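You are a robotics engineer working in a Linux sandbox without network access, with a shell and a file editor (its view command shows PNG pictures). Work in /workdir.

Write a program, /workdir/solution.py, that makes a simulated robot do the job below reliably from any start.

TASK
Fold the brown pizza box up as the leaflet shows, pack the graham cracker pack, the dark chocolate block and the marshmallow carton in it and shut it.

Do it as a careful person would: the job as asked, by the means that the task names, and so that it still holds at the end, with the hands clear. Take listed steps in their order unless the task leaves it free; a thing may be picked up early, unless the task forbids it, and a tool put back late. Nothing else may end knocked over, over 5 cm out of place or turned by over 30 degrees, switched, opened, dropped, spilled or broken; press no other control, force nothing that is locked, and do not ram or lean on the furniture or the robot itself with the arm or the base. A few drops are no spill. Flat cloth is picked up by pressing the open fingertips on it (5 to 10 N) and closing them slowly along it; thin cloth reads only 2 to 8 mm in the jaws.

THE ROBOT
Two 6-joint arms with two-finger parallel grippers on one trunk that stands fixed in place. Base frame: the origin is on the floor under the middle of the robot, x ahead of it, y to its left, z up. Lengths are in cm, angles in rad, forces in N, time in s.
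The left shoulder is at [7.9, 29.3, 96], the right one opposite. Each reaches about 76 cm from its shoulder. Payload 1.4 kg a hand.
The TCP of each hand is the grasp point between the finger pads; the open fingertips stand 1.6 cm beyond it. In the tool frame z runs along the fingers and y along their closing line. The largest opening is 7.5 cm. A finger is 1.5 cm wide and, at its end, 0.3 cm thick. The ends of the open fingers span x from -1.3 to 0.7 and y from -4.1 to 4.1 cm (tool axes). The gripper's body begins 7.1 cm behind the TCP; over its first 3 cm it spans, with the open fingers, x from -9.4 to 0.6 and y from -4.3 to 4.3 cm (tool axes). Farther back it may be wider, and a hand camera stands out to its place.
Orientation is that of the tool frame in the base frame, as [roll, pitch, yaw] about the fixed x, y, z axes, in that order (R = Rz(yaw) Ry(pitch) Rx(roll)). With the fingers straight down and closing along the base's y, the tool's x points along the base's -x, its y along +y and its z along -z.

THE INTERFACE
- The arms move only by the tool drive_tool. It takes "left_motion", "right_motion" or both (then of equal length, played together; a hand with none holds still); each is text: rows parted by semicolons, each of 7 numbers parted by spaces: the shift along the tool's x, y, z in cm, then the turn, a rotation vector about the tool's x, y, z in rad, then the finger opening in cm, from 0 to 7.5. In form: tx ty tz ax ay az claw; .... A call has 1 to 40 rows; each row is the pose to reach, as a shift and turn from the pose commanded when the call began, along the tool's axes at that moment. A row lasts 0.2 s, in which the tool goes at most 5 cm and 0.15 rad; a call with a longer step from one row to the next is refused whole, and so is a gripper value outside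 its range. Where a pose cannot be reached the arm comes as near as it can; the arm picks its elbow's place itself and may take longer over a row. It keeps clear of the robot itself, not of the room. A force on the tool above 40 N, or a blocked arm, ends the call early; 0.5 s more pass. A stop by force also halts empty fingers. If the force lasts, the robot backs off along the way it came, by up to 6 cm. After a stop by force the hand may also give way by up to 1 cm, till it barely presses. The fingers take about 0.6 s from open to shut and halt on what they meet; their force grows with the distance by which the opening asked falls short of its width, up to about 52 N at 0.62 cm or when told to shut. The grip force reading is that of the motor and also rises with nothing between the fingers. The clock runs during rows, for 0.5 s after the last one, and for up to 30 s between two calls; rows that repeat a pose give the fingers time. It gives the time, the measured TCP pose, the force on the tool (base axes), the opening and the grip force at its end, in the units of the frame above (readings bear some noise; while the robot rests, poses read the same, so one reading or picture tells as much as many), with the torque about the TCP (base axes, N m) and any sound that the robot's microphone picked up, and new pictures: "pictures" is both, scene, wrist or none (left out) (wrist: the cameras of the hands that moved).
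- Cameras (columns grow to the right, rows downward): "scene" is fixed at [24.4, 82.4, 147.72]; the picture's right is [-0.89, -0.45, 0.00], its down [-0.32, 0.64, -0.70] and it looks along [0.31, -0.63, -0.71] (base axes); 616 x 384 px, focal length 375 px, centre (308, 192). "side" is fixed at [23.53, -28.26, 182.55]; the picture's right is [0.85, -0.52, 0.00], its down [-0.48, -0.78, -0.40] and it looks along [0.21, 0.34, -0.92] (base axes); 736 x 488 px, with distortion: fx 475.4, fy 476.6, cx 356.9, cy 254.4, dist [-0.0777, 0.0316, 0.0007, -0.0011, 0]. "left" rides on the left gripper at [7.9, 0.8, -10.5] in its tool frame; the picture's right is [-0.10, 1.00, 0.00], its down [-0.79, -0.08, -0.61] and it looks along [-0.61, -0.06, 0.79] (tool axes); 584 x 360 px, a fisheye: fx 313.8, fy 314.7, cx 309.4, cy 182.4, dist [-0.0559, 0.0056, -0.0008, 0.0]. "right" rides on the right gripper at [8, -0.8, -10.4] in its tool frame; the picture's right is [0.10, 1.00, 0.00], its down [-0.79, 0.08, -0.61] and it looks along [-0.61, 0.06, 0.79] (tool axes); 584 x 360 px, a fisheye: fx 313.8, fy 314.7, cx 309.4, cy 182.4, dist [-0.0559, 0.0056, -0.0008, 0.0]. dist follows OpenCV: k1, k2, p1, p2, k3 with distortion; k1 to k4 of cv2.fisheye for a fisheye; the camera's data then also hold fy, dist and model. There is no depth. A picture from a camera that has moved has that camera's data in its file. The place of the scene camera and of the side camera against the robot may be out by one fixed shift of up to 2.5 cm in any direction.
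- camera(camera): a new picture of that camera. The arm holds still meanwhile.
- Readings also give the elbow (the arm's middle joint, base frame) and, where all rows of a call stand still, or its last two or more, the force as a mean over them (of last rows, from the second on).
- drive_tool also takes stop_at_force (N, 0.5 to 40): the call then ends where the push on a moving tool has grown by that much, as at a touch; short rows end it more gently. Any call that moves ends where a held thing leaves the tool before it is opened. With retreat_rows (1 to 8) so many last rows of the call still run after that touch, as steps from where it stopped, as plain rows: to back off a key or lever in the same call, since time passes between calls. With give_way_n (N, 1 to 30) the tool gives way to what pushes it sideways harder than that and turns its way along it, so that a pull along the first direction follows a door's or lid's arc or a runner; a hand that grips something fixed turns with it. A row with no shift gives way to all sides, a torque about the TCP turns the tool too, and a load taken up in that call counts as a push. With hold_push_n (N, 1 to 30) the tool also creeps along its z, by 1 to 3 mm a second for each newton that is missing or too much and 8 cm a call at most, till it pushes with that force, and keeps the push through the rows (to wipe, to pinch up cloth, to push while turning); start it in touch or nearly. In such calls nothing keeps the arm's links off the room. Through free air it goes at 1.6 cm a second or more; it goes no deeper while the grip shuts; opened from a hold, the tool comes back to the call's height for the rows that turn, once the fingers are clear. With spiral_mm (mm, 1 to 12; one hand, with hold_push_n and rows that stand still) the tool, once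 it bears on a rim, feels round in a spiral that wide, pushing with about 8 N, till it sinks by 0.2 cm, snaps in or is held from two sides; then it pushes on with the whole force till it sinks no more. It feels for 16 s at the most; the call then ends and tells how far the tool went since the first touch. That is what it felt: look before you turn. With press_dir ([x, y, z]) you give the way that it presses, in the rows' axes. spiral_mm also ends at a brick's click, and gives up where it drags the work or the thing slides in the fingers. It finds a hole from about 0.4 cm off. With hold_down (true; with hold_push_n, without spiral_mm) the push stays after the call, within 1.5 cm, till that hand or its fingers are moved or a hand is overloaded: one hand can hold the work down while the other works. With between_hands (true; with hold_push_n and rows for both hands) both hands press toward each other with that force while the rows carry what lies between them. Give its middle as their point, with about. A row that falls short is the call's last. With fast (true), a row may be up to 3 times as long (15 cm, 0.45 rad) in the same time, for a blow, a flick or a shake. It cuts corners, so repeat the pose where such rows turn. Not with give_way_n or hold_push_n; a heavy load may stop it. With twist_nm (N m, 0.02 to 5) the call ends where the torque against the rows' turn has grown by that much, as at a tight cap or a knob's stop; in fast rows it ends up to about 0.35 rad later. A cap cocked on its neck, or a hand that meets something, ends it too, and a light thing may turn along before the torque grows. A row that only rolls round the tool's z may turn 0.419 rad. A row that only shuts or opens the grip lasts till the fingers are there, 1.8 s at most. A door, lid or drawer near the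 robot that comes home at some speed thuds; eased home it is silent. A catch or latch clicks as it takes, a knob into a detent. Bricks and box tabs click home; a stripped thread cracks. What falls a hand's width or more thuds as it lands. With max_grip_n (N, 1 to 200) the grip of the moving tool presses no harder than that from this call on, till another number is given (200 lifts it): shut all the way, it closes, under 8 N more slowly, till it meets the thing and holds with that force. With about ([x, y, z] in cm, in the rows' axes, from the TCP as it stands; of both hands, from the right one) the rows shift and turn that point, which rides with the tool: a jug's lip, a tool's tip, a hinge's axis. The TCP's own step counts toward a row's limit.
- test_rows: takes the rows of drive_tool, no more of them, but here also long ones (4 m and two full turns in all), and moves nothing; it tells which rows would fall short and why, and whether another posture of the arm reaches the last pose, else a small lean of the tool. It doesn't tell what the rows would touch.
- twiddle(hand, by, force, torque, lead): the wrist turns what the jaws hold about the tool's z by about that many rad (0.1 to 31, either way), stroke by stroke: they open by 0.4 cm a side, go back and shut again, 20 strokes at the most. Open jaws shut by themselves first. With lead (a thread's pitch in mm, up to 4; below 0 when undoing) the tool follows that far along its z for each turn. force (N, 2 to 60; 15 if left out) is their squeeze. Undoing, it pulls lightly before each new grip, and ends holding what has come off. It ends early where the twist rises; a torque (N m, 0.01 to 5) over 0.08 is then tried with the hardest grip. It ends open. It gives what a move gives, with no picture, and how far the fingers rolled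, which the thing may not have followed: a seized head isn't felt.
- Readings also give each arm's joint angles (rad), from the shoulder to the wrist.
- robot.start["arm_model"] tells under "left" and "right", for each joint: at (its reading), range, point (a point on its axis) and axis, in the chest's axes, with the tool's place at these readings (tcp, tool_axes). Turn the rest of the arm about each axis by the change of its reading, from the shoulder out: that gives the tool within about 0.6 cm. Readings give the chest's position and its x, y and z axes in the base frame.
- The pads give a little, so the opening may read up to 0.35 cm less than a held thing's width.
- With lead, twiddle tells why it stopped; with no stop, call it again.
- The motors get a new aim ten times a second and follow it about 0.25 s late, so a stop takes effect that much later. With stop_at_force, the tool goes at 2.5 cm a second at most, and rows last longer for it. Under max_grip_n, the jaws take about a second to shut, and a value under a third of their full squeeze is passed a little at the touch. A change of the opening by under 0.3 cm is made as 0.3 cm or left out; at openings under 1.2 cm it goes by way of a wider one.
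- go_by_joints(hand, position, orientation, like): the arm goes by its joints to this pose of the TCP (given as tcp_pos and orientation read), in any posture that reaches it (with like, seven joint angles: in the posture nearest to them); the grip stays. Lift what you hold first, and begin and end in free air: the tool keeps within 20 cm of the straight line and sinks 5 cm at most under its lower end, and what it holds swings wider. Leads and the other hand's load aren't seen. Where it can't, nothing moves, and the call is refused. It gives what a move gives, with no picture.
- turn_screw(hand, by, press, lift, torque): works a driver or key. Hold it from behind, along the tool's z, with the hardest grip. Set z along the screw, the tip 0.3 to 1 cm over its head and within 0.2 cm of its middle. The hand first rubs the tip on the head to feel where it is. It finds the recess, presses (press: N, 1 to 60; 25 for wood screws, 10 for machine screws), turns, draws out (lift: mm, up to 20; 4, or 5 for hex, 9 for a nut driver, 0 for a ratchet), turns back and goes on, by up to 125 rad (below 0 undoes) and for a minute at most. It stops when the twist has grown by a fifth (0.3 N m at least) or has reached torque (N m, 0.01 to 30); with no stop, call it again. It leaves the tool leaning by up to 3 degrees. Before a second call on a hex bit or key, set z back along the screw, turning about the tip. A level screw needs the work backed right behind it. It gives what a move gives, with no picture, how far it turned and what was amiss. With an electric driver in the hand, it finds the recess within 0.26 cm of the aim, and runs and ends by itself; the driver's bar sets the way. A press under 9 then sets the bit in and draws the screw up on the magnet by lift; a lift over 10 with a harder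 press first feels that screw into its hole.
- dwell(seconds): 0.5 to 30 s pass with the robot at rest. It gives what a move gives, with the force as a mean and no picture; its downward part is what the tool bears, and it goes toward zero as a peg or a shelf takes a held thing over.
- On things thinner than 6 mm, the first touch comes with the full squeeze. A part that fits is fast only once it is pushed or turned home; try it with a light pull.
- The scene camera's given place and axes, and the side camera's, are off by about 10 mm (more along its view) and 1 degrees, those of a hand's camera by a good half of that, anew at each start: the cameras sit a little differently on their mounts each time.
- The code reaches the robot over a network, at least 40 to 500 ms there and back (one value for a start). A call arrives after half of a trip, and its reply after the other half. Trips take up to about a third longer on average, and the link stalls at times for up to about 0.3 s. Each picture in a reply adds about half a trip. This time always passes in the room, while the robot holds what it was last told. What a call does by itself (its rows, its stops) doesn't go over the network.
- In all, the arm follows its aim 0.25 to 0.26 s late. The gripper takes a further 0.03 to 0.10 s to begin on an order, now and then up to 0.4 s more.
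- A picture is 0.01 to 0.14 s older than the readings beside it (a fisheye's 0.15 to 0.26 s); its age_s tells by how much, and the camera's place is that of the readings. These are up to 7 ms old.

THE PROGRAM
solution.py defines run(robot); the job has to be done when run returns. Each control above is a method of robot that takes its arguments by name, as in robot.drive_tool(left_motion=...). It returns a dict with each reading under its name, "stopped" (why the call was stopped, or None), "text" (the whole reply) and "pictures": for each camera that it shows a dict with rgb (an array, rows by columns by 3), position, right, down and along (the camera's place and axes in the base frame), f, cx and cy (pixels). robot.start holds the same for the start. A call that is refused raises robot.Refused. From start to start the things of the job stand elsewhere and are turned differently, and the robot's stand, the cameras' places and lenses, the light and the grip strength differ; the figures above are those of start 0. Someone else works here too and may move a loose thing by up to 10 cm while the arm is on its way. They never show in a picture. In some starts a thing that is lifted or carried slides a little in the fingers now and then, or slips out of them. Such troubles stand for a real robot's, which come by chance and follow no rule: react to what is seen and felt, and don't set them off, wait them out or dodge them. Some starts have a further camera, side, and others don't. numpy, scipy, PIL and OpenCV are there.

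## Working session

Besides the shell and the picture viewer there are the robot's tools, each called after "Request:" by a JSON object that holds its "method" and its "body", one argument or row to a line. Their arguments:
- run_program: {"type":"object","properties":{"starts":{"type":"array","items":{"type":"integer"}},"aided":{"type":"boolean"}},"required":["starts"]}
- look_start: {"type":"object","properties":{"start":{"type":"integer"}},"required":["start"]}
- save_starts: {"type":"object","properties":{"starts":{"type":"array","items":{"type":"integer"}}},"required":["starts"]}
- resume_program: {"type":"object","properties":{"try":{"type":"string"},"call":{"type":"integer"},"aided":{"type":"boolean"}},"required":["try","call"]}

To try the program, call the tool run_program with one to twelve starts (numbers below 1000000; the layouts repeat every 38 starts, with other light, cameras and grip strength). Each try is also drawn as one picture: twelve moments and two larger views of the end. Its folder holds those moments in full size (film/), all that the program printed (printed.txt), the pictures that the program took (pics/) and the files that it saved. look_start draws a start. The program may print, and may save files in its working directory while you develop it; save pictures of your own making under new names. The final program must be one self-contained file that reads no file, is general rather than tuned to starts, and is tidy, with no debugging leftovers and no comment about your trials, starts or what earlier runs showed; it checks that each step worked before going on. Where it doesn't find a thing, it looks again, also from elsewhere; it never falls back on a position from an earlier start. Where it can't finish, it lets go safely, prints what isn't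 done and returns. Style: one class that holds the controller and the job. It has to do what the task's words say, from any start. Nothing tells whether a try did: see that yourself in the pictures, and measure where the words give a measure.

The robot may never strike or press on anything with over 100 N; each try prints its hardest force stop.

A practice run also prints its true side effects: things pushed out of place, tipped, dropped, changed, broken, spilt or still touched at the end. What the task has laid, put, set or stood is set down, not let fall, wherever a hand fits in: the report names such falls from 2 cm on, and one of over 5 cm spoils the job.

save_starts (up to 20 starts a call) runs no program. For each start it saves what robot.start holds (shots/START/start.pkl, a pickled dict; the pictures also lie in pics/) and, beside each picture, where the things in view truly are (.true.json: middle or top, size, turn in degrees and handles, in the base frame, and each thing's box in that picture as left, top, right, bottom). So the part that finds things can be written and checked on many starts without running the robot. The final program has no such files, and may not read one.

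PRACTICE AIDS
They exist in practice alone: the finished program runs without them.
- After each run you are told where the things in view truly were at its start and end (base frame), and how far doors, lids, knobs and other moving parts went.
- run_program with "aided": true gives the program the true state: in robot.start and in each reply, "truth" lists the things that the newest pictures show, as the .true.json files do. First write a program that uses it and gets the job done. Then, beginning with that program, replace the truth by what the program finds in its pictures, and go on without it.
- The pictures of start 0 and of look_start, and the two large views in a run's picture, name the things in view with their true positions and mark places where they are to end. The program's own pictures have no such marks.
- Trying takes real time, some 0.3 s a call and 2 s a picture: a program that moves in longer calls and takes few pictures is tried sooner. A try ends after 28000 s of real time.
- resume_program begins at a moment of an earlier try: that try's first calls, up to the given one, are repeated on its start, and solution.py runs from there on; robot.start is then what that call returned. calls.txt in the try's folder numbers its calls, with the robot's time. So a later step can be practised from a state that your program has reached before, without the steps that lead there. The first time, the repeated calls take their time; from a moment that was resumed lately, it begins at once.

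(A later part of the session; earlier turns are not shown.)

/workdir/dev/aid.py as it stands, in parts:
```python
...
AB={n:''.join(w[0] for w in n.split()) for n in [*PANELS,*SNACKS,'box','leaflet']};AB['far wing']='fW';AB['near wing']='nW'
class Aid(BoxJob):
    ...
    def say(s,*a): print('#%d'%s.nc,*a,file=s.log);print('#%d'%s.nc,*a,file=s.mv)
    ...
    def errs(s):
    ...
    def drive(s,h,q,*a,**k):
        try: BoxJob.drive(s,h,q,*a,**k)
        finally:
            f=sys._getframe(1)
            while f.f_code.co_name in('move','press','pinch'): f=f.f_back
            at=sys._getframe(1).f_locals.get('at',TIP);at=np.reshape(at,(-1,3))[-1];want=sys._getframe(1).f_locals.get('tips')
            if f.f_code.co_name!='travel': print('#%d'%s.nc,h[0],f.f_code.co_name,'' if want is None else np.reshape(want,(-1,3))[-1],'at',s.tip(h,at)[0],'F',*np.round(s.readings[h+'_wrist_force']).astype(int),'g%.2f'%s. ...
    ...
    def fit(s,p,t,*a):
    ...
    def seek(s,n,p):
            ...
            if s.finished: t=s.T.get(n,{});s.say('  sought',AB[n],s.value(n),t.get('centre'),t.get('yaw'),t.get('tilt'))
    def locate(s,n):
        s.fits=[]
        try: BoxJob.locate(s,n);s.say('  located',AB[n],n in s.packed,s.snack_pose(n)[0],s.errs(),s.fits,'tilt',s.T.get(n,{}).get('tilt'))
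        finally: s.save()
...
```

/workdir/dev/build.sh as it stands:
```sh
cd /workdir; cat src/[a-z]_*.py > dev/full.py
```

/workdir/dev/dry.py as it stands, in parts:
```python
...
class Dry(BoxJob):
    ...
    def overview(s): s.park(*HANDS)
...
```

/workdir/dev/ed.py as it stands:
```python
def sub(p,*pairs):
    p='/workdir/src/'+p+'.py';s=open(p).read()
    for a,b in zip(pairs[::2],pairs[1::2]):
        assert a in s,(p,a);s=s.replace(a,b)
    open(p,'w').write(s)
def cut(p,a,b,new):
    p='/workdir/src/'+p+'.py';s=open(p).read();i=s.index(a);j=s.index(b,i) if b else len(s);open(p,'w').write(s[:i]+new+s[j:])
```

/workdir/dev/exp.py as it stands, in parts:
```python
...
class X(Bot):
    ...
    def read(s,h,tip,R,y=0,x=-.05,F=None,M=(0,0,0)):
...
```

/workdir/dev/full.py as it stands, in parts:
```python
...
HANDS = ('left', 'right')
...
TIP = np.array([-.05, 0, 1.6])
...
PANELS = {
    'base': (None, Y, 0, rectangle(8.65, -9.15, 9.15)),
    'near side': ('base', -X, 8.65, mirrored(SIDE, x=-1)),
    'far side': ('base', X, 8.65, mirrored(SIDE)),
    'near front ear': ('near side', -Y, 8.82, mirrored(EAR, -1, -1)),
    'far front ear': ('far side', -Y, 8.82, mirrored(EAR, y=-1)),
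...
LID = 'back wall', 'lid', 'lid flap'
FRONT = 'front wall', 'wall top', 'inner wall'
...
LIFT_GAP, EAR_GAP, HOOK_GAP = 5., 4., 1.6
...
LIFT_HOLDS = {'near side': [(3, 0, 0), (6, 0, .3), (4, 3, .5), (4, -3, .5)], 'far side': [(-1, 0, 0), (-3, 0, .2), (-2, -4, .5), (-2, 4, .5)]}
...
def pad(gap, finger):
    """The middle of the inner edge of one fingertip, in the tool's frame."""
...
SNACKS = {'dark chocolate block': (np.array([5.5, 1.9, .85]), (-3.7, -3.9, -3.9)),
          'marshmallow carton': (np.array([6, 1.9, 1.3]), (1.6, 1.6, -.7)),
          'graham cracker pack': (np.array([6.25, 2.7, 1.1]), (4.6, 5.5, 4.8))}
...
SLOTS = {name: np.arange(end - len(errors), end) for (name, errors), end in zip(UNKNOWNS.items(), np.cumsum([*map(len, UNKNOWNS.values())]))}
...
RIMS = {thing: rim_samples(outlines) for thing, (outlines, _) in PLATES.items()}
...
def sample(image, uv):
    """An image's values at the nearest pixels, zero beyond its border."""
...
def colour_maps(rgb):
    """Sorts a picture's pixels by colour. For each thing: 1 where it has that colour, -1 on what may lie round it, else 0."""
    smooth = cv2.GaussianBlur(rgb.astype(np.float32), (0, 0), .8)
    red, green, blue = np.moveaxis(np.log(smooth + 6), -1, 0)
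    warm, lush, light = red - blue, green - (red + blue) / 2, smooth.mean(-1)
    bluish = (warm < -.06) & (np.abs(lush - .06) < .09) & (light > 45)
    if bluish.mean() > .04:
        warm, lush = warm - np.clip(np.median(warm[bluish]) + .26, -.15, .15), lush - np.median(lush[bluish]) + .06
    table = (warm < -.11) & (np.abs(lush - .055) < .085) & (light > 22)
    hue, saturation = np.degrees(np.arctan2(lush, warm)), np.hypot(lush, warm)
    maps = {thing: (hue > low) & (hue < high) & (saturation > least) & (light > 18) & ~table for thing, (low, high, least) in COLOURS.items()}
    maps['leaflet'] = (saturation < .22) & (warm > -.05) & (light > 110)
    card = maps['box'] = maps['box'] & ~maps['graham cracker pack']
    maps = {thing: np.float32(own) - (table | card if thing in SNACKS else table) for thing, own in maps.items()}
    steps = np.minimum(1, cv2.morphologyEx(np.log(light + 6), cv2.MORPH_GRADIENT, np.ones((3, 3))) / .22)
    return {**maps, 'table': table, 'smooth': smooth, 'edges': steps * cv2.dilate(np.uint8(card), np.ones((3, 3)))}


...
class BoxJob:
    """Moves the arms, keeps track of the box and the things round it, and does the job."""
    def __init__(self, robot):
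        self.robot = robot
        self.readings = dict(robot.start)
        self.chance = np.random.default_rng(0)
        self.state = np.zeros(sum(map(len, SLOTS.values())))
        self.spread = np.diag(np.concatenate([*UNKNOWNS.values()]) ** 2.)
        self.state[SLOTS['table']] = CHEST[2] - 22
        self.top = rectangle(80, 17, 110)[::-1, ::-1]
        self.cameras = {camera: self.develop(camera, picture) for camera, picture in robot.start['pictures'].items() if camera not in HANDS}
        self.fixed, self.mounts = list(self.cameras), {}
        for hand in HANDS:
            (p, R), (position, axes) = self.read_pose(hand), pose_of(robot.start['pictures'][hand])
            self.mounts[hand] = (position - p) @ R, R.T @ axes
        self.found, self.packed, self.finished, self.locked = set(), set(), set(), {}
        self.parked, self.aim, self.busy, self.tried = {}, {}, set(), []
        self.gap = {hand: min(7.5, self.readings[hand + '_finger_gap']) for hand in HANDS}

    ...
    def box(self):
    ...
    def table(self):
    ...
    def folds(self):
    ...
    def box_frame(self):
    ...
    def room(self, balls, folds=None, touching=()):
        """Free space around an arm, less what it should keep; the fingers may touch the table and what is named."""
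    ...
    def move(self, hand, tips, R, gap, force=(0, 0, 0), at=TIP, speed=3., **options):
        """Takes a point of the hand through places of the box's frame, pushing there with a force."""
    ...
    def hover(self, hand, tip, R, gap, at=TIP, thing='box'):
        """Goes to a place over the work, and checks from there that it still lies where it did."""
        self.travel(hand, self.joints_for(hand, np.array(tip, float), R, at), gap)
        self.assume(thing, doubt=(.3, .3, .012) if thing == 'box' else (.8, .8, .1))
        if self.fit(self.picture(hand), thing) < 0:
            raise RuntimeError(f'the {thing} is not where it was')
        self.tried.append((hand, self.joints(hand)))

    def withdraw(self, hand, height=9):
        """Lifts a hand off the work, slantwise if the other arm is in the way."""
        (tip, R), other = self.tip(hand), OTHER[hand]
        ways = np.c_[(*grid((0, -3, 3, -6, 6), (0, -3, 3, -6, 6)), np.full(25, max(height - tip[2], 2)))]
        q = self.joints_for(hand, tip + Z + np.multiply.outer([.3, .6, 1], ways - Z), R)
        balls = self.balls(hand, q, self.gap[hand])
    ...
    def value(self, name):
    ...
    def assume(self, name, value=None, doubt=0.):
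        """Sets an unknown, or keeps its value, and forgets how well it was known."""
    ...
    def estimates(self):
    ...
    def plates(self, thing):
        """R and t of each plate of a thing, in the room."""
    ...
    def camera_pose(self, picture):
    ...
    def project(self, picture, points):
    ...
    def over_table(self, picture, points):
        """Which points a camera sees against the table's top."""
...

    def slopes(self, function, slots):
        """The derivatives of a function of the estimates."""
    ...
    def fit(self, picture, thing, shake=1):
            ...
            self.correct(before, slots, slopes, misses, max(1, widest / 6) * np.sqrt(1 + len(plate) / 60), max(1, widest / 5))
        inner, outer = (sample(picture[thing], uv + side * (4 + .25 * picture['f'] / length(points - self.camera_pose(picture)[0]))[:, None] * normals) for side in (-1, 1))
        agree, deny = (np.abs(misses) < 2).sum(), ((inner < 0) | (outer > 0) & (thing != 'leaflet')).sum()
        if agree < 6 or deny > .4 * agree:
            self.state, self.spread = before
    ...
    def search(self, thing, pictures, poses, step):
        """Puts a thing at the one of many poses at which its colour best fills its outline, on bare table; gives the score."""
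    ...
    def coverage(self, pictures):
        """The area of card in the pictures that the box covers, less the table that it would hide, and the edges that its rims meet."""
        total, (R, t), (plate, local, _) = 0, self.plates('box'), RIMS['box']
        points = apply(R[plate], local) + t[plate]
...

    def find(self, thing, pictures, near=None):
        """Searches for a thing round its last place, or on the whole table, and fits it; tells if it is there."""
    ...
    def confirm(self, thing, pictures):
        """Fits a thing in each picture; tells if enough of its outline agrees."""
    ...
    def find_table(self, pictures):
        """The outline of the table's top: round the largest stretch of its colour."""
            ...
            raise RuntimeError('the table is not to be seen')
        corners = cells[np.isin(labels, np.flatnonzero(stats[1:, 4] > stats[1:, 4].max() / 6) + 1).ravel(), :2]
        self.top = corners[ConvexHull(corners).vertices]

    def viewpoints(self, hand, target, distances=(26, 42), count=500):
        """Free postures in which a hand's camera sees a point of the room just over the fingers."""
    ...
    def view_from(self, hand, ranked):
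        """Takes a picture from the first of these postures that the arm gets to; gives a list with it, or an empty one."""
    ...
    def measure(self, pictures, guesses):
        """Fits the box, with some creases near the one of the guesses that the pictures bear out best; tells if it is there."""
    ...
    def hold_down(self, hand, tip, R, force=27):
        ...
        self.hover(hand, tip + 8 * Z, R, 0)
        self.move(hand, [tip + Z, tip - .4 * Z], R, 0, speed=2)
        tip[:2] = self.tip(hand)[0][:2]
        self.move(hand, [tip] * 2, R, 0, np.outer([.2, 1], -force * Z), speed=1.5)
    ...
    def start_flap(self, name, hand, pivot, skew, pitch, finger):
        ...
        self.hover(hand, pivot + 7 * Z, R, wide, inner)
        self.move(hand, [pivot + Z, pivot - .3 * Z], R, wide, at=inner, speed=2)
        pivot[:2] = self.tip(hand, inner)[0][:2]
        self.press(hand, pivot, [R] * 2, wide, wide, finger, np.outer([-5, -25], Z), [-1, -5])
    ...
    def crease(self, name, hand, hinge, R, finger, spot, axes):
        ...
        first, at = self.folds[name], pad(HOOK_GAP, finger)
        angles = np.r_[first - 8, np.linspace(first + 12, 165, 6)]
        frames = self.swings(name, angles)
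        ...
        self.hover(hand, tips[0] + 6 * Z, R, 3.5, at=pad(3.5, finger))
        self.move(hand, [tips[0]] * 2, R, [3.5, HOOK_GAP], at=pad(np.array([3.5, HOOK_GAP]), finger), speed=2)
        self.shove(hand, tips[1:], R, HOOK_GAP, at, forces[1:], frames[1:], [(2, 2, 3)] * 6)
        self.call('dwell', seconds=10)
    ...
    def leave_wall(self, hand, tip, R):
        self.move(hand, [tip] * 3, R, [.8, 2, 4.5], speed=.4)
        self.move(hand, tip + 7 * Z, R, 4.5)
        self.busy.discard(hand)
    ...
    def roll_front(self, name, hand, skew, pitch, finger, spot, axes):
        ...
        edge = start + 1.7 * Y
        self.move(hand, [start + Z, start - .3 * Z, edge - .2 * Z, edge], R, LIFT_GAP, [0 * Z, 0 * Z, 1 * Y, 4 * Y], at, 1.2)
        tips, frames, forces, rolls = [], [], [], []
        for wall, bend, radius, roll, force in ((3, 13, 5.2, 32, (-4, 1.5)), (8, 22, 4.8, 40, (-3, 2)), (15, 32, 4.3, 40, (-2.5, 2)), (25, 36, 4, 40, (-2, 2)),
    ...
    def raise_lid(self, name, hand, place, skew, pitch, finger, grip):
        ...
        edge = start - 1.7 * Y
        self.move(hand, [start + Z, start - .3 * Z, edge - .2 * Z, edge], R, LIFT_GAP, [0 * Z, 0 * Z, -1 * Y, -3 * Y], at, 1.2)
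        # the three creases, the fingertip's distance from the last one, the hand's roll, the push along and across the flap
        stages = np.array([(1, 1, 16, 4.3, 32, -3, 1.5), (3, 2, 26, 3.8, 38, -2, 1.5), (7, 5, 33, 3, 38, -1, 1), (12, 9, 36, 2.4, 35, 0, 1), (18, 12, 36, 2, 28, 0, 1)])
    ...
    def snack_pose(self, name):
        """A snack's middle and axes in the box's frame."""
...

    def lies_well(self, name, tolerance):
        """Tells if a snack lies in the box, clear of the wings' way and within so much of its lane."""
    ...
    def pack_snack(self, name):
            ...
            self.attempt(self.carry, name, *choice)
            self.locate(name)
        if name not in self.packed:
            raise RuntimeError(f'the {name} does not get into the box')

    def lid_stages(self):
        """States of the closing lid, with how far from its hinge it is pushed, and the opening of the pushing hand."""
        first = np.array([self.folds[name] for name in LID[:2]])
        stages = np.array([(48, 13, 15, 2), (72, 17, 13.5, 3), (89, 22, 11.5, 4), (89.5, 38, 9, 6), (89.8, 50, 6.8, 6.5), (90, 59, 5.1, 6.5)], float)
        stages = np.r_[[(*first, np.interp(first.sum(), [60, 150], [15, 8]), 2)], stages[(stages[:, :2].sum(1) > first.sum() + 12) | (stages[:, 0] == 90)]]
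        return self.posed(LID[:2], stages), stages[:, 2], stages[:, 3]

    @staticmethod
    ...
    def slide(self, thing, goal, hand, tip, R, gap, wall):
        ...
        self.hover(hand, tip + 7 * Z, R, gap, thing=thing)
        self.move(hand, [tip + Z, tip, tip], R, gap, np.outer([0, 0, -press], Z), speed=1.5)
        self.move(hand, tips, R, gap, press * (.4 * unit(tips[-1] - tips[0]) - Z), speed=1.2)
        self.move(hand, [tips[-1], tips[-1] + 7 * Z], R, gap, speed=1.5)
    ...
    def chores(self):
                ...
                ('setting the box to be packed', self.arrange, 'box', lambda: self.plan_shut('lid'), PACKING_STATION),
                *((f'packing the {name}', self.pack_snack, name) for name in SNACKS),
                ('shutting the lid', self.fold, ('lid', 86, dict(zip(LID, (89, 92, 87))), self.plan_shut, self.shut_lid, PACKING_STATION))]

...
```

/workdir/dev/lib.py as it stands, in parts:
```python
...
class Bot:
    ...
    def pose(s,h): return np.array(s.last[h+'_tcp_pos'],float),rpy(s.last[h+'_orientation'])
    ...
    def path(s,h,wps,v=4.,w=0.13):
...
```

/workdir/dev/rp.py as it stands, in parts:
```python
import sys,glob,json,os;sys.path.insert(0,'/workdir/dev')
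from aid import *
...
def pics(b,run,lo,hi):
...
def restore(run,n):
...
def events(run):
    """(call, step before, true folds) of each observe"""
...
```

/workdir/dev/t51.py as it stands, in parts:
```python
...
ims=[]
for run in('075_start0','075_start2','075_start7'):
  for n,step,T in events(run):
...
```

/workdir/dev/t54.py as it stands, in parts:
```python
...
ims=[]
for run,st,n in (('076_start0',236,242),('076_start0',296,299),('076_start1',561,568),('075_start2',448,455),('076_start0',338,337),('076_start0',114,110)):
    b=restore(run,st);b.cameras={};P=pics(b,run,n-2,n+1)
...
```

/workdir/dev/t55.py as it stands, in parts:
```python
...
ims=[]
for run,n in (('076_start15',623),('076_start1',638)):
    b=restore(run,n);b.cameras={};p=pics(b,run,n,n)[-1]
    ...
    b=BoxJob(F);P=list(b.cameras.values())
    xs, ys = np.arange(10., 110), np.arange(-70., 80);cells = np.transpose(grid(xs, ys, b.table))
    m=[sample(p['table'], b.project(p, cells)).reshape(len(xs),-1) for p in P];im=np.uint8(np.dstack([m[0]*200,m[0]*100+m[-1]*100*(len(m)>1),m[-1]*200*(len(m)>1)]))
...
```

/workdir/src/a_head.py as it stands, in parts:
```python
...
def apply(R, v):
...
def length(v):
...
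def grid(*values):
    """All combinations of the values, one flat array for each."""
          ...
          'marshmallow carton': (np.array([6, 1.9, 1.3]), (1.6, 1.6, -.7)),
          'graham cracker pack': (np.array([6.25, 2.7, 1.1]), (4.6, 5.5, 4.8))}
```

View /workdir/view/b.png

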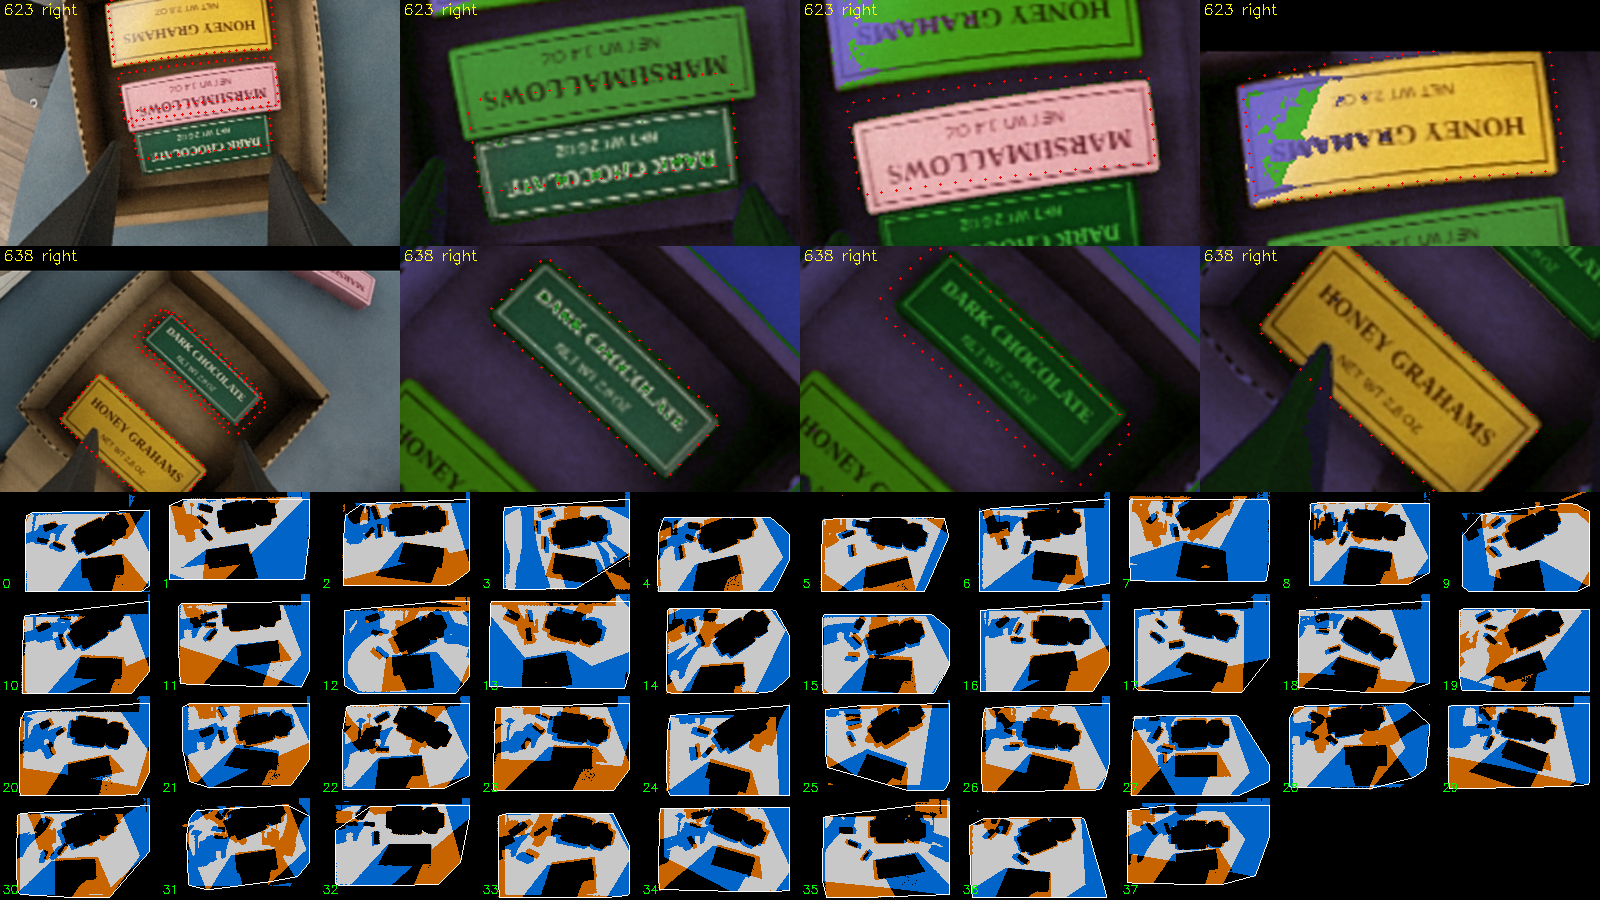

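```bash
cd /workdir; cat > dev/t56.py <<'E'
import sys;sys.path.insert(0,'/workdir/dev')
from rp import *
def hs(rgb):
    smooth = cv2.GaussianBlur(rgb.astype(np.float32), (0, 0), .8)
    red, green, blue = np.moveaxis(np.log(smooth + 6), -1, 0)
    warm, lush, light = red - blue, green - (red + blue) / 2, smooth.mean(-1)
    bluish = (warm < -.06) & (np.abs(lush - .06) < .09) & (light > 45)
    if bluish.mean() > .04:
        warm, lush = warm - np.clip(np.median(warm[bluish]) + .26, -.15, .15), lush - np.median(lush[bluish]) + .06
    return np.degrees(np.arctan2(lush, warm)), np.hypot(lush, warm),light
def mask(b,p,t):
    (R,tt),(plate,local,_)=b.plates(t),RIMS[t];pts=apply(R[plate],local)+tt[plate];uv=b.project(p,pts);m=np.zeros(p['table'].shape,np.uint8)
    for o in np.split(np.int32(uv),np.flatnonzero(np.diff(plate))+1): cv2.fillPoly(m,[o],1)
    return m
for run,n in (('076_start15',623),('076_start1',638),('076_start0',208),('076_start14',221),('075_start2',385),('075_start7',43),('076_start15',498)):
    b=restore(run,n);b.cameras={}
    for p in pics(b,run,n-8,n)[-4:]:
        H=hs(p['rgb']);g=mask(b,p,'graham cracker pack');o=''
        for m in (cv2.erode(g,np.ones((5,5))),cv2.erode(mask(b,p,'box'),np.ones((7,7)))*(p['box']>0)*(1-cv2.dilate(g,np.ones((15,15))))):
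            m=(m>0)&(H[2]>40)
            o+=' | '+(' '.join(str(np.percentile(h[m],[3,50,97]).round(2 if k==1 else 0).tolist()).replace('.0,',',').replace(' ','') for k,h in enumerate(H)) if m.sum()>30 else '-')
        print(run[-2:],p['name'][:2],o)
E
python3 dev/t56.py
```

```text
15 ri  | [13,19,21.0] [0.3,1.12,1.7] [106,160,205.0] | [3,8,11.0] [0.44,0.63,0.98] [42,63,131.0]
t1 ri  | [16,19,20.0] [1.24,1.63,2.05] [60,108,120.0] | [7,9,11.0] [0.42,0.56,0.75] [43,83,122.0]
t0 sc  | [20,21,21.0] [1.17,1.31,1.56] [119,144,154.0] | [8,10,10.0] [0.42,0.45,0.54] [96,138,152.0]
t0 si  | [20,21,22.0] [1.25,1.32,1.63] [117,152,159.0] | [8,10,11.0] [0.41,0.44,0.55] [95,143,156.0]
t0 le  | - | [8,10,11.0] [0.41,0.45,0.7] [53,130,145.0]
t0 ri  | - | [7,10,12.0] [0.27,0.31,0.8] [51,148,160.0]
14 sc  | [17,58,110.0] [0.04,0.07,0.88] [41,59,176.0] | [8,9,10.0] [0.42,0.46,0.49] [120,140,160.0]
14 si  | [20,21,22.0] [1.25,1.33,1.64] [124,154,161.0] | [9,10,11.0] [0.41,0.45,0.53] [93,136,155.0]
14 le  | [18,20,21.0] [0.91,1.33,1.76] [63,152,161.0] | [9,10,11.0] [0.42,0.47,0.81] [59,129,152.0]
14 ri  | - | [8,10,11.0] [0.32,0.36,0.7] [55,118,136.0]
t2 sc  | [17,20,21.0] [0.86,1.33,1.6] [114,151,162.0] | [8,9,10.0] [0.46,0.49,0.61] [71,130,144.0]
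t2 si  | [16,19,21.0] [0.38,0.69,1.06] [135,176,207.0] | [9,10,11.0] [0.43,0.45,0.68] [53,128,147.0]
t2 le  | [17,20,21.0] [1.09,1.28,1.74] [63,152,161.0] | [8,9,11.0] [0.45,0.52,0.67] [57,104,133.0]
t2 ri  | - | [8,9,11.0] [0.45,0.51,0.69] [52,100,129.0]
t7 ri  | [10,15,19.0] [0.11,0.8,1.32] [58,121,137.0] | [7,8,11.0] [0.44,0.48,0.73] [45,119,136.0]
t7 ri  | [11,52,74.0] [0.03,0.04,0.06] [47,57,70.0] | [8,9,11.0] [0.43,0.47,0.69] [52,117,133.0]
t7 sc  | [17,29,51.0] [0.05,0.15,1.25] [62,215,235.0] | [12,13,15.0] [0.37,0.4,0.64] [55,135,149.0]
t7 si  | [17,19,21.0] [1.26,1.42,1.74] [92,125,145.0] | [7,8,11.0] [0.42,0.46,0.63] [62,130,142.0]
15 sc  | [18,19,20.0] [1.05,1.15,1.29] [111,150,161.0] | [5,8,10.0] [0.45,0.52,1.08] [42,105,148.0]
15 si  | [20,21,22.0] [1.21,1.32,1.63] [126,158,167.0] | [7,9,10.0] [0.4,0.44,0.7] [58,149,160.0]
15 le  | [17,19,20.0] [0.99,1.24,2.06] [49,116,151.0] | [7,9,10.0] [0.4,0.45,1.07] [44,119,141.0]
15 ri  | [18,20,21.0] [0.93,1.03,1.88] [65,179,189.0] | [7,9,10.0] [0.41,0.48,0.71] [55,137,161.0]
```

```bash
cd /workdir; cat > dev/e24.py <<'E'
import sys;sys.path.insert(0,'/workdir/dev')
from ed import *
sub('b_view',"(table | card if thing in SNACKS else table)","(table | card & (light < 180) if thing in SNACKS else table)")
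sub('d_see',
"""        inner, outer = (sample(picture[thing], uv + side * (4 + .25 * picture['f'] / length(points - self.camera_pose(picture)[0]))[:, None] * normals) for side in (-1, 1))
        agree, deny = (np.abs(misses) < 2).sum(), ((inner < 0) | (outer > 0) & (thing != 'leaflet')).sum()
""","""        mask, margin = self.shadow(picture, thing)[0], (4 + .25 * picture['f'] / length(points - self.camera_pose(picture)[0]))[:, None] * normals
        missing = sample((picture[thing] < 0) & (cv2.erode(mask, np.ones((5, 5))) > 0), uv - margin)
        spilling = sample((picture[thing] > 0) & (mask == 0) & (picture['smooth'][..., 1] > 45), uv + margin) & self.over_table(picture, points)
        agree, deny = (np.abs(misses) < 2).sum(), (missing | spilling & (thing != 'leaflet')).sum()
""",
"""    def slopes(self""",'''    def shadow(self, picture, thing):
        """The pixels that a thing covers, and its rims' points in the picture and in the room."""
        (R, t), (plate, local, _) = self.plates(thing), RIMS[thing]
        points = apply(R[plate], local) + t[plate]
        uv, mask = self.project(picture, points), np.zeros(picture['table'].shape, np.uint8)
        for outline in np.split(np.rint(8 * uv).astype(np.int32), np.flatnonzero(np.diff(plate)) + 1):
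            cv2.fillPoly(mask, [outline], 1, shift=3)
        return mask, uv, points

    def slopes(self''',
"""        corners = cells[np.isin(labels, np.flatnonzero(stats[1:, 4] > stats[1:, 4].max() / 6) + 1).ravel(), :2]
""","""        bare = np.isin(labels, np.flatnonzero(stats[1:, 4] > stats[1:, 4].max() / 6) + 1)
        bare[:int(np.quantile(bare.argmax(0)[bare.any(0)], .25))] = False
        corners = cells[bare.ravel(), :2]
""","np.arange(-70., 80)","np.arange(-70., 70)")
cut('d_see',"        total, (R, t), (plate, local, _) = 0, self.plates('box')","    def find(self",'''        total = 0
        for picture in pictures:
            mask, uv, points = self.shadow(picture, 'box')
            total += cv2.mean(picture['box'], mask)[0] * cv2.countNonZero(mask) * (1.2 * (picture['pose'][0][2] - self.table) / picture['f']) ** 2
            total += (sample(picture['edges'], uv) - .4) @ np.clip(2 * (points[:, 2] - self.table - 1.5), 0, 2)
        return total

    def align(self, pictures, names):
        """Climbs to the place, and the angles of these creases, at which the box covers its card best; gives the coverage."""
        units, best = np.eye(len(self.state)), self.coverage(pictures)
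        bends = [8 * units[SLOTS[name][0]] for name in names]
        bends += [8 * (units[SLOTS[name][0]] - units[SLOTS[PANELS[name][0]][0]]) for name in names if PANELS[name][0] in set(names) - set(LIFT_HOLDS)]
        for steps, margin in (((2,), 2), ((.75, 1.5, 2.25, 3), 4), ((1,), 1), ((.75, 1.5), 3), ((.4,), .4)):
            last = -np.inf
            while best > last:
                last = best
                for way in bends + list(units[SLOTS['box']] * np.c_[[1, 1, .05]]) * (len(steps) == 1):
                    first = self.state
                    for step in np.outer(steps, (1, -1)).ravel():
                        kept, self.state = self.state, first + step * way
                        covered = self.coverage(pictures)
                        best, self.state = (covered, self.state) if covered > best + margin else (best, kept)
        return best

''')
sub('c_rig',"""        if self.fit(self.picture(hand), thing) < 0:
""","""        if self.fit(self.picture(hand), thing) < 0 and length(self.value(thing) - self.doubted) > 2.5:
            self.doubted = self.value(thing)
""","self.parked, self.aim, self.busy, self.tried = {}, {}, set(), []","self.parked, self.aim, self.busy, self.tried, self.doubted = {}, {}, set(), [], np.zeros(3)",
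"""    def withdraw(self""",'''    def touch(self, hand, tip, R, gap, at=TIP):
        """Sets the fingertips down gently on a place."""
        self.move(hand, tip + Z, R, gap, at=at)
        self.move(hand, tip - .4 * Z, R, gap, at=at, speed=.6)

    def withdraw(self''')
sub('e_fold',"        self.move(hand, [tip + Z, tip - .4 * Z], R, 0, speed=2)\n","        self.touch(hand, tip, R, 0)\n",
"        self.move(hand, [pivot + Z, pivot - .3 * Z], R, wide, at=inner, speed=2)\n","        self.touch(hand, pivot, R, wide, inner)\n",
"angles = np.r_[first - 8, np.linspace(first + 12, 165, 6)]","angles = np.r_[first - 8, np.linspace(98, 165, 6)]",
"""        self.move(hand, [tips[0]] * 2, R, [3.5, HOOK_GAP], at=pad(np.array([3.5, HOOK_GAP]), finger), speed=2)
""","""        self.move(hand, tips[:2], R, 3.5, forces[:2], pad(3.5, finger), 1.2)
""")
sub('f_ears',"        self.move(hand, [tip] * 3, R, [.8, 2, 4.5], speed=.4)\n","        self.move(hand, tip, R, 0, speed=.8)\n        self.move(hand, [tip] * 3, R, [.8, 2, 4.5], speed=.4)\n")
sub('g_front',"        self.move(hand, [start + Z, start - .3 * Z, edge - .2 * Z, edge], R, LIFT_GAP, [0 * Z, 0 * Z, 1 * Y, 4 * Y], at, 1.2)\n",
"        self.touch(hand, start, R, LIFT_GAP, at)\n        self.move(hand, [edge - .2 * Z, edge], R, LIFT_GAP, [Y, 4 * Y], at, 1.2)\n")
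sub('h_lid',"        self.move(hand, [start + Z, start - .3 * Z, edge - .2 * Z, edge], R, LIFT_GAP, [0 * Z, 0 * Z, -1 * Y, -3 * Y], at, 1.2)\n",
"        self.touch(hand, start, R, LIFT_GAP, at)\n        self.move(hand, [edge - .2 * Z, edge], R, LIFT_GAP, [-Y, -3 * Y], at, 1.2)\n")
sub('k_job',"        self.move(hand, [tip + Z, tip, tip], R, gap, np.outer([0, 0, -press], Z), speed=1.5)\n",
"        self.touch(hand, tip, R, gap)\n        self.move(hand, tip, R, gap, -press * Z, speed=1)\n",
"*((f'packing the {name}', self.pack_snack, name) for name in SNACKS),","*((f'packing the {name}', self.pack_snack, name) for name in SNACKS),\n                ('checking what is packed', self.check_packing),")
cut('i_pack','    def locate(','    def lies_well(','''    def locate(self, *names):
        """Looks down into the box for snacks; those that are not in there are found on the table."""
        origin, Rb = self.box_frame()
        hand = HANDS[int(origin[1] < 15)]
        x, y, yaw = grid(np.arange(-6, 6.1, .5), np.arange(-8, 8.1, .5), np.radians(np.arange(0, 180, 6)))
        for _ in range(2):
            postures = self.viewpoints(hand, origin, (30, 38), 2000)
            eyes = np.array([self.camera_pose({'name': hand, 'joints': q})[0] for q in postures])
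            pictures = self.view_from(hand, postures[np.argsort(length(eyes[:, :2] - origin[:2]))])
            self.assume('box', doubt=(.4, .4, .02))
            self.confirm('box', pictures)
            origin, Rb = self.box_frame()
            poses = np.c_[np.c_[x, y] @ Rb[:2, :2].T + origin[:2], yaw + self.box[2]]
            names = [name for name in names if not (pictures and self.find_packed(name, pictures[0], poses))]
            if not names:
                return
        for name in names:
            self.packed.discard(name)
            self.seek(name, self.overview())

    def find_packed(self, name, picture, poses):
        """Tells if a snack's colour fills its outline at one of these poses in the box, and if so, keeps that pose."""
        before = self.estimates()
        self.packed.add(name)
        self.search(name, [picture], poses, .5)
        self.fit(picture, name)
        if cv2.mean(picture[name].clip(0), self.shadow(picture, name)[0])[0] < .35:
            self.state, self.spread = before
            return False
        self.found.add(name)
        return True

''')
sub('i_pack',"            self.locate(name)\n","            self.locate(*self.packed | {name})\n",
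"""            raise RuntimeError(f'the {name} does not get into the box')
""","""            raise RuntimeError(f'the {name} does not get into the box')

    def check_packing(self):
        for name in 2 * list(SNACKS):
            if name not in self.packed:
                self.pack_snack(name)
        if len(self.packed) < len(SNACKS):
            raise RuntimeError('the snacks do not stay in the box')
""")
E
python3 dev/e24.py; bash dev/build.sh; python3 - <<'E'
s=open('/workdir/dev/aid.py').read()
s=s.replace("""    def locate(s,n):
        s.fits=[]
        try: BoxJob.locate(s,n);s.say('  located',AB[n],n in s.packed,s.snack_pose(n)[0],s.errs(),s.fits,'tilt',s.T.get(n,{}).get('tilt'))""","""    def locate(s,*N):
        s.fits=[]
        try: BoxJob.locate(s,*N);s.say('  located',*['%s%s%s t%s'%(AB[n],'' if n in s.packed else ' OUT',s.snack_pose(n)[0],s.T.get(n,{}).get('tilt')) for n in N],s.errs(),s.fits)""").replace("in('move','press','pinch')","in('move','press','pinch','touch')")
open('/workdir/dev/aid.py','w').write(s)
s=open('/workdir/dev/dry.py').read()
s=s.replace("""    def locate(s,n):
        if n not in s.found:""","""    def locate(s,*N):
      for n in N:
        if n not in s.found:""")
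open('/workdir/dev/dry.py','w').write(s)
E
cat > dev/t57.py <<'E'
import sys;sys.path.insert(0,'/workdir/dev')
from rp import *
# glances: at the true place and shifted
rng=np.random.default_rng(0)
for run in sys.argv[1:]:
    G=[int(l.split()[0][1:]) for l in open('/workdir/runs/%s/moves.txt'%run) if ' glance ' in l]
    S=sorted(int(os.path.basename(f)[5:-4]) for f in glob.glob('/workdir/runs/%s/state*.pkl'%run));o=[];sh=[]
    for g in G:
        st=max(s for s in S if s<=g);b=restore(run,st);b.cameras={};b.find_table([{**p,'name':p['name']} for p in pics(b,run,36,43) if p['name'] in b.fixed]);p=pics(b,run,g,g)[-1];e=b.estimates()
        b.assume('box',doubt=(.5,.5,.02));o+=[int(b.fit(p,'box'))]
        b.state,b.spread=e;a=rng.uniform(0,6.28);b.assume('box',b.box+[4*np.cos(a),4*np.sin(a),0],(.3,.3,.012));sh+=[int(b.fit(p,'box'))]
    print(run,b.top[:,0].min(),o,'\n   shifted',sh)
E
OMP_NUM_THREADS=1 python3 dev/t57.py 076_start0 076_start15 > /tmp/a.txt & OMP_NUM_THREADS=1 python3 dev/t57.py 076_start1 075_start2; wait; cat /tmp/a.txt
```

```text
076_start1 17.0 [91, 130, 102, 135, 95, 110, 111, 104, 88, 97, 99, 68, 116, 114, 135, 148, 90, 138, 148, 133, 110, 84, 176, 92, 142, 60, 93, 161, 125, 114, 161, 123, 113, 129, 45, 100, 144, 27, 128, 65, 180, 143, 160, 82, 162, -98] 
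   shifted [-90, -89, -81, -107, -49, -114, -113, -27, -63, -131, -89, -73, -125, -157, -46, 105, -108, -214, -80, -94, -167, -88, -37, -97, -103, -103, -158, -119, -74, -173, -85, -182, -77, -150, -49, 52, -69, -45, -134, -143, -184, -94, -170, -91, -88, -123]
075_start2 21.0 [102, 104, 115, 63, 111, 110, 123, 23, 68, 72, 73, 55, 126, 65, 103, 77, 118, 126, 81, 132, 75, 77, 159, 132, 109, 62, 172, 103, 100, 59, 104, 63, 101, 125, 182, 202, 134, 46, 178, 158, 103, 180, 78, 170, 51] 
   shifted [-32, -76, -99, -62, -39, -36, -112, -73, -40, -53, -74, 47, -38, -137, -110, -91, -165, -92, -60, 93, -27, -89, -102, -214, -96, -145, -120, -120, -110, -100, -87, -62, -157, -133, -72, -148, -82, -45, -213, -77, -29, -133, -135, 60, -66]
076_start0 31.0 [100, 191, 101, 142, 146, 116, 74, 68, 98, 130, 46, 59, 79, 61, 43, 108, 106, 141, -22, 19, 19, 26, 19] 
   shifted [-27, 145, -78, -136, -86, -88, -58, -82, -84, -177, -23, -60, -60, -58, -56, -146, -139, -109, -33, -87, -49, -69, -74]
076_start15 31.0 [41, 183, 68, 93, 148, 58, 62, 66, 104, 12, 63, 66, 62, 55, 103, 141, 145, 147, 15, 64, 47, 69, 51, 55, 81, 111, 74, 22, 100, 123, 104, 182, 25, 109, 133, 139, 115, 135, 202, 132, 76, 0, 81, 198, -84] 
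   shifted [-48, 86, -54, -76, -123, -57, -46, -67, -90, -29, -51, -45, -39, -40, -174, -87, -106, -99, -90, -133, -38, -119, -56, 55, -48, -117, -18, 28, -81, -122, -93, -190, -103, -127, -102, -99, -118, -32, -176, -60, -18, 0, -85, -172, -113]Traceback (most recent call last):
  File "/workdir/dev/e24.py", line 68, in <module>
    sub('f_ears',"        self.move(hand, [tip] * 3, R, [.8, 2, 4.5], speed=.4)\n","        self.move(hand, tip, R, 0, speed=.8)\n        self.move(hand, [tip] * 3, R, [.8, 2, 4.5], speed=.4)\n")
    ~~~^^^^^^^^^^^^^^^^^^^^^^^^^^^^^^^^^^^^^^^^^^^^^^^^^^^^^^^^^^^^^^^^^^^^^^^^^^^^^^^^^^^^^^^^^^^^^^^^^^^^^^^^^^^^^^^^^^^^^^^^^^^^^^^^^^^^^^^^^^^^^^^^^^^^^^^^^^^^^^^^^^^^^^^^^^^^^^^^^^^^^^^^^^^^
  File "/workdir/dev/ed.py", line 4, in sub
    assert a in s,(p,a);s=s.replace(a,b)
           ^^^^^^
AssertionError: ('/workdir/src/f_ears.py', '        self.move(hand, [tip] * 3, R, [.8, 2, 4.5], speed=.4)\n')
```

```bash
cd /workdir; python3 - <<'E'
s=open('dev/e24.py').read()
i=s.index("sub('f_ears'")
exec("import sys;sys.path.insert(0,'/workdir/dev')\nfrom ed import *\n"+s[i:].replace("sub('f_ears'","sub('e_fold'"))
E
bash dev/build.sh
cat > dev/t58.py <<'E'
import sys;sys.path.insert(0,'/workdir/dev')
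from rp import *
# re-measure with the pictures of an observation
for run,n,guess in (('076_start15',498,dict(zip(LID,(37,9,2)))),('076_start1',460,dict(zip(LID,(37,9,2)))),('076_start15',348,dict(zip(FRONT,(46,8,16)))),('076_start15',565,{**dict(zip(LID,(32,4,-6))),'far wing':90}),('076_start15',590,dict(zip(LID,(32,4,66)))),('076_start15',660,dict(zip(LID,(89,92,87)))),('076_start1',675,dict(zip(LID,(89,92,87))))):
    b=restore(run,n);b.cameras={};P=pics(b,run,n-8,n)[-4:];T=[e for e in events(run) if e[0]==n][0][2];t0=time.time()
    b.measure(P,[guess]);print(run,n,[(round(b.folds[k]),T[k]) for k in guess],'%.1fs'%(time.time()-t0))
E
OMP_NUM_THREADS=1 python3 dev/t58.py; bash dev/last.sh 076_start15 moves 623 662 | cut -c1-150
```

```text
076_start15 498 [(45, 34.0), (2, 18.0), (13, 2.0)] 0.9s
076_start1 460 [(36, 36.0), (11, 10.0), (3, 2.0)] 0.8s
076_start15 348 [(38, 43.0), (10, 1.0), (14, 13.0)] 1.2s
076_start15 565 [(32, 32.0), (16, 16.0), (-6, -9.0), (89, 88.0)] 1.3s
076_start15 590 [(13, 12.0), (15, 16.0), (67, 66.0)] 0.7s
076_start15 660 [(87, 88.0), (90, 94.0), (58, 86.0)] 0.6s
076_start1 675 [(87, 88.0), (90, 94.0), (73, 86.0)] 0.6s
#623 located gcp True [0 5.5 1.4] e[0.6 0.0 0.4] wt-4 iw+4 nW-3 dcb[-0.8 1.1]-3 [77, -18] tilt 0
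#623 shut_lid l c4 l t=1706/2326
#625 r glance 85 [0 -0 0.2] e[0.6 0 0.6] wt-4 iw+4 nW-3 dcb[-0.8 1.1]-3
#626 r shut_lid [0 -9.7 3.5] at [-0.3 -9.8 3.2] F 4 1 -1 g0.00 | 
#628 l glance 198 [-0.3 0.1 -0.2] e[0.4 0.0 0.4] wt-4 iw+4 nW-3 dcb[-0.6 1.1]-3
#629 l shut_lid [0 31.8 5.5] at [0.2 32.2 5.7] F -1 1 2 g1.95 | 
#630 l shut_lid [0 29.3 5.5] at [-0.1 29.5 5.6] F -4 -1 2 g1.95 | 42.4 6.1 y32 t0 l=17
#631 l shut_lid [0 21.1 16.8] at [-0.1 21.4 16.5] F 0 0 -1 g1.95 | 42.5 5.9 y32 t0 l=24
#632 l shut_lid [0 11.6 18.9] at [-0.1 12 19 ] F -1 2 1 g3.04 | l=33
#633 l shut_lid [0 5.6 16.6] at [-0.1 5.9 16.6] F -1 0 -1 g4.10 | l=38
#634 l shut_lid [0 4 13] at [0.2 3.7 13.8] F 0 0 1 g6.01 | fbe=89 bw=84 l=43
#635 l shut_lid [0 4.2 10.3] at [0.1 3.7 10.9] F 0 0 2 g6.63 | nbe=90 fbe=90 bw=90 l=46
#636 l shut_lid [0 4.9 8.5] at [0.2 4 10.5] F 0 1 8 g6.59 | 
#637 r shut_lid [0 -13.7 5.5] at [0.1 -13.8 5.9] F -6 -1 1 g0.00 | 
#639 r glance 82 [0.2 -0.1 -0 ] e[0.4 0.1 0.4] fbe-4 wt-4 iw+4 nW-3 dcb[-0.7 1.2]-3
#640 r tuck_flap [0 -7.9 17.4] at [0 -7.9 17.9] F -1 0 1 g6.80 | 
#641 r tuck_flap [0 -9.4 13 ] at [0.1 -9.5 13.1] F 2 3 2 g6.20 | l=60
#642 r tuck_flap [0 -8.5 9.8] at [-0.1 -8.5 9.9] F 1 0 2 g5.32 | l=67 lf=86
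#643 r tuck_flap [0 -7.2 8.8] at [-0.1 -7.2 9 ] F 1 -3 0 g4.46 | l=70 lf=113
#644 r tuck_flap [0 -7.6 7.3] at [-0.1 -7 7.7] F 5 0 2 g4.77 | 42.3 6.1 y32 t0 nbe=89 fbe=89 bw=86 l=78 lf=106
#645 r tuck_flap [0 -7.9 6.4] at [-0.2 -7.2 6.8] F 0 -1 2 g4.77 | 42.0 6.5 y32 t0 bw=87 l=80 lf=97
#646 r tuck_flap [0 -3.8 8.8] at [-0.4 -3.4 8.1] F -1 0 0 g7.46 | l=84 lf=92
#647 r tuck_flap [0 -3.8 5.8] at [-0.9 -4.1 5.6] F 0 0 9 g7.46 | nbe=91 fbe=90 bw=89 l=93 lf=87
#649 l withdraw [-0.2 7.8 14 ] at [-0.2 7.7 13.7] F 4 0 -1 g6.62 | ns=90 nbe=90 bw=88 l=94 lf=86
#650 r tuck_flap [0 -3.8 7.8] at [-0.2 -3.9 7.3] F 0 -1 -1 g7.46 | 
#651 r withdraw [-0.2 -4.5 14 ] at [-0.3 -4.5 13.5] F 3 2 -2 g7.46 | 
#660 seen e[0.5 0.0 0.1] fbe-5 wt-4 iw+4 l-4 nW-4 lf-19 dcb[-0.3 0.8]-3 | 
#661 END t=1824/2522 21 | 
```

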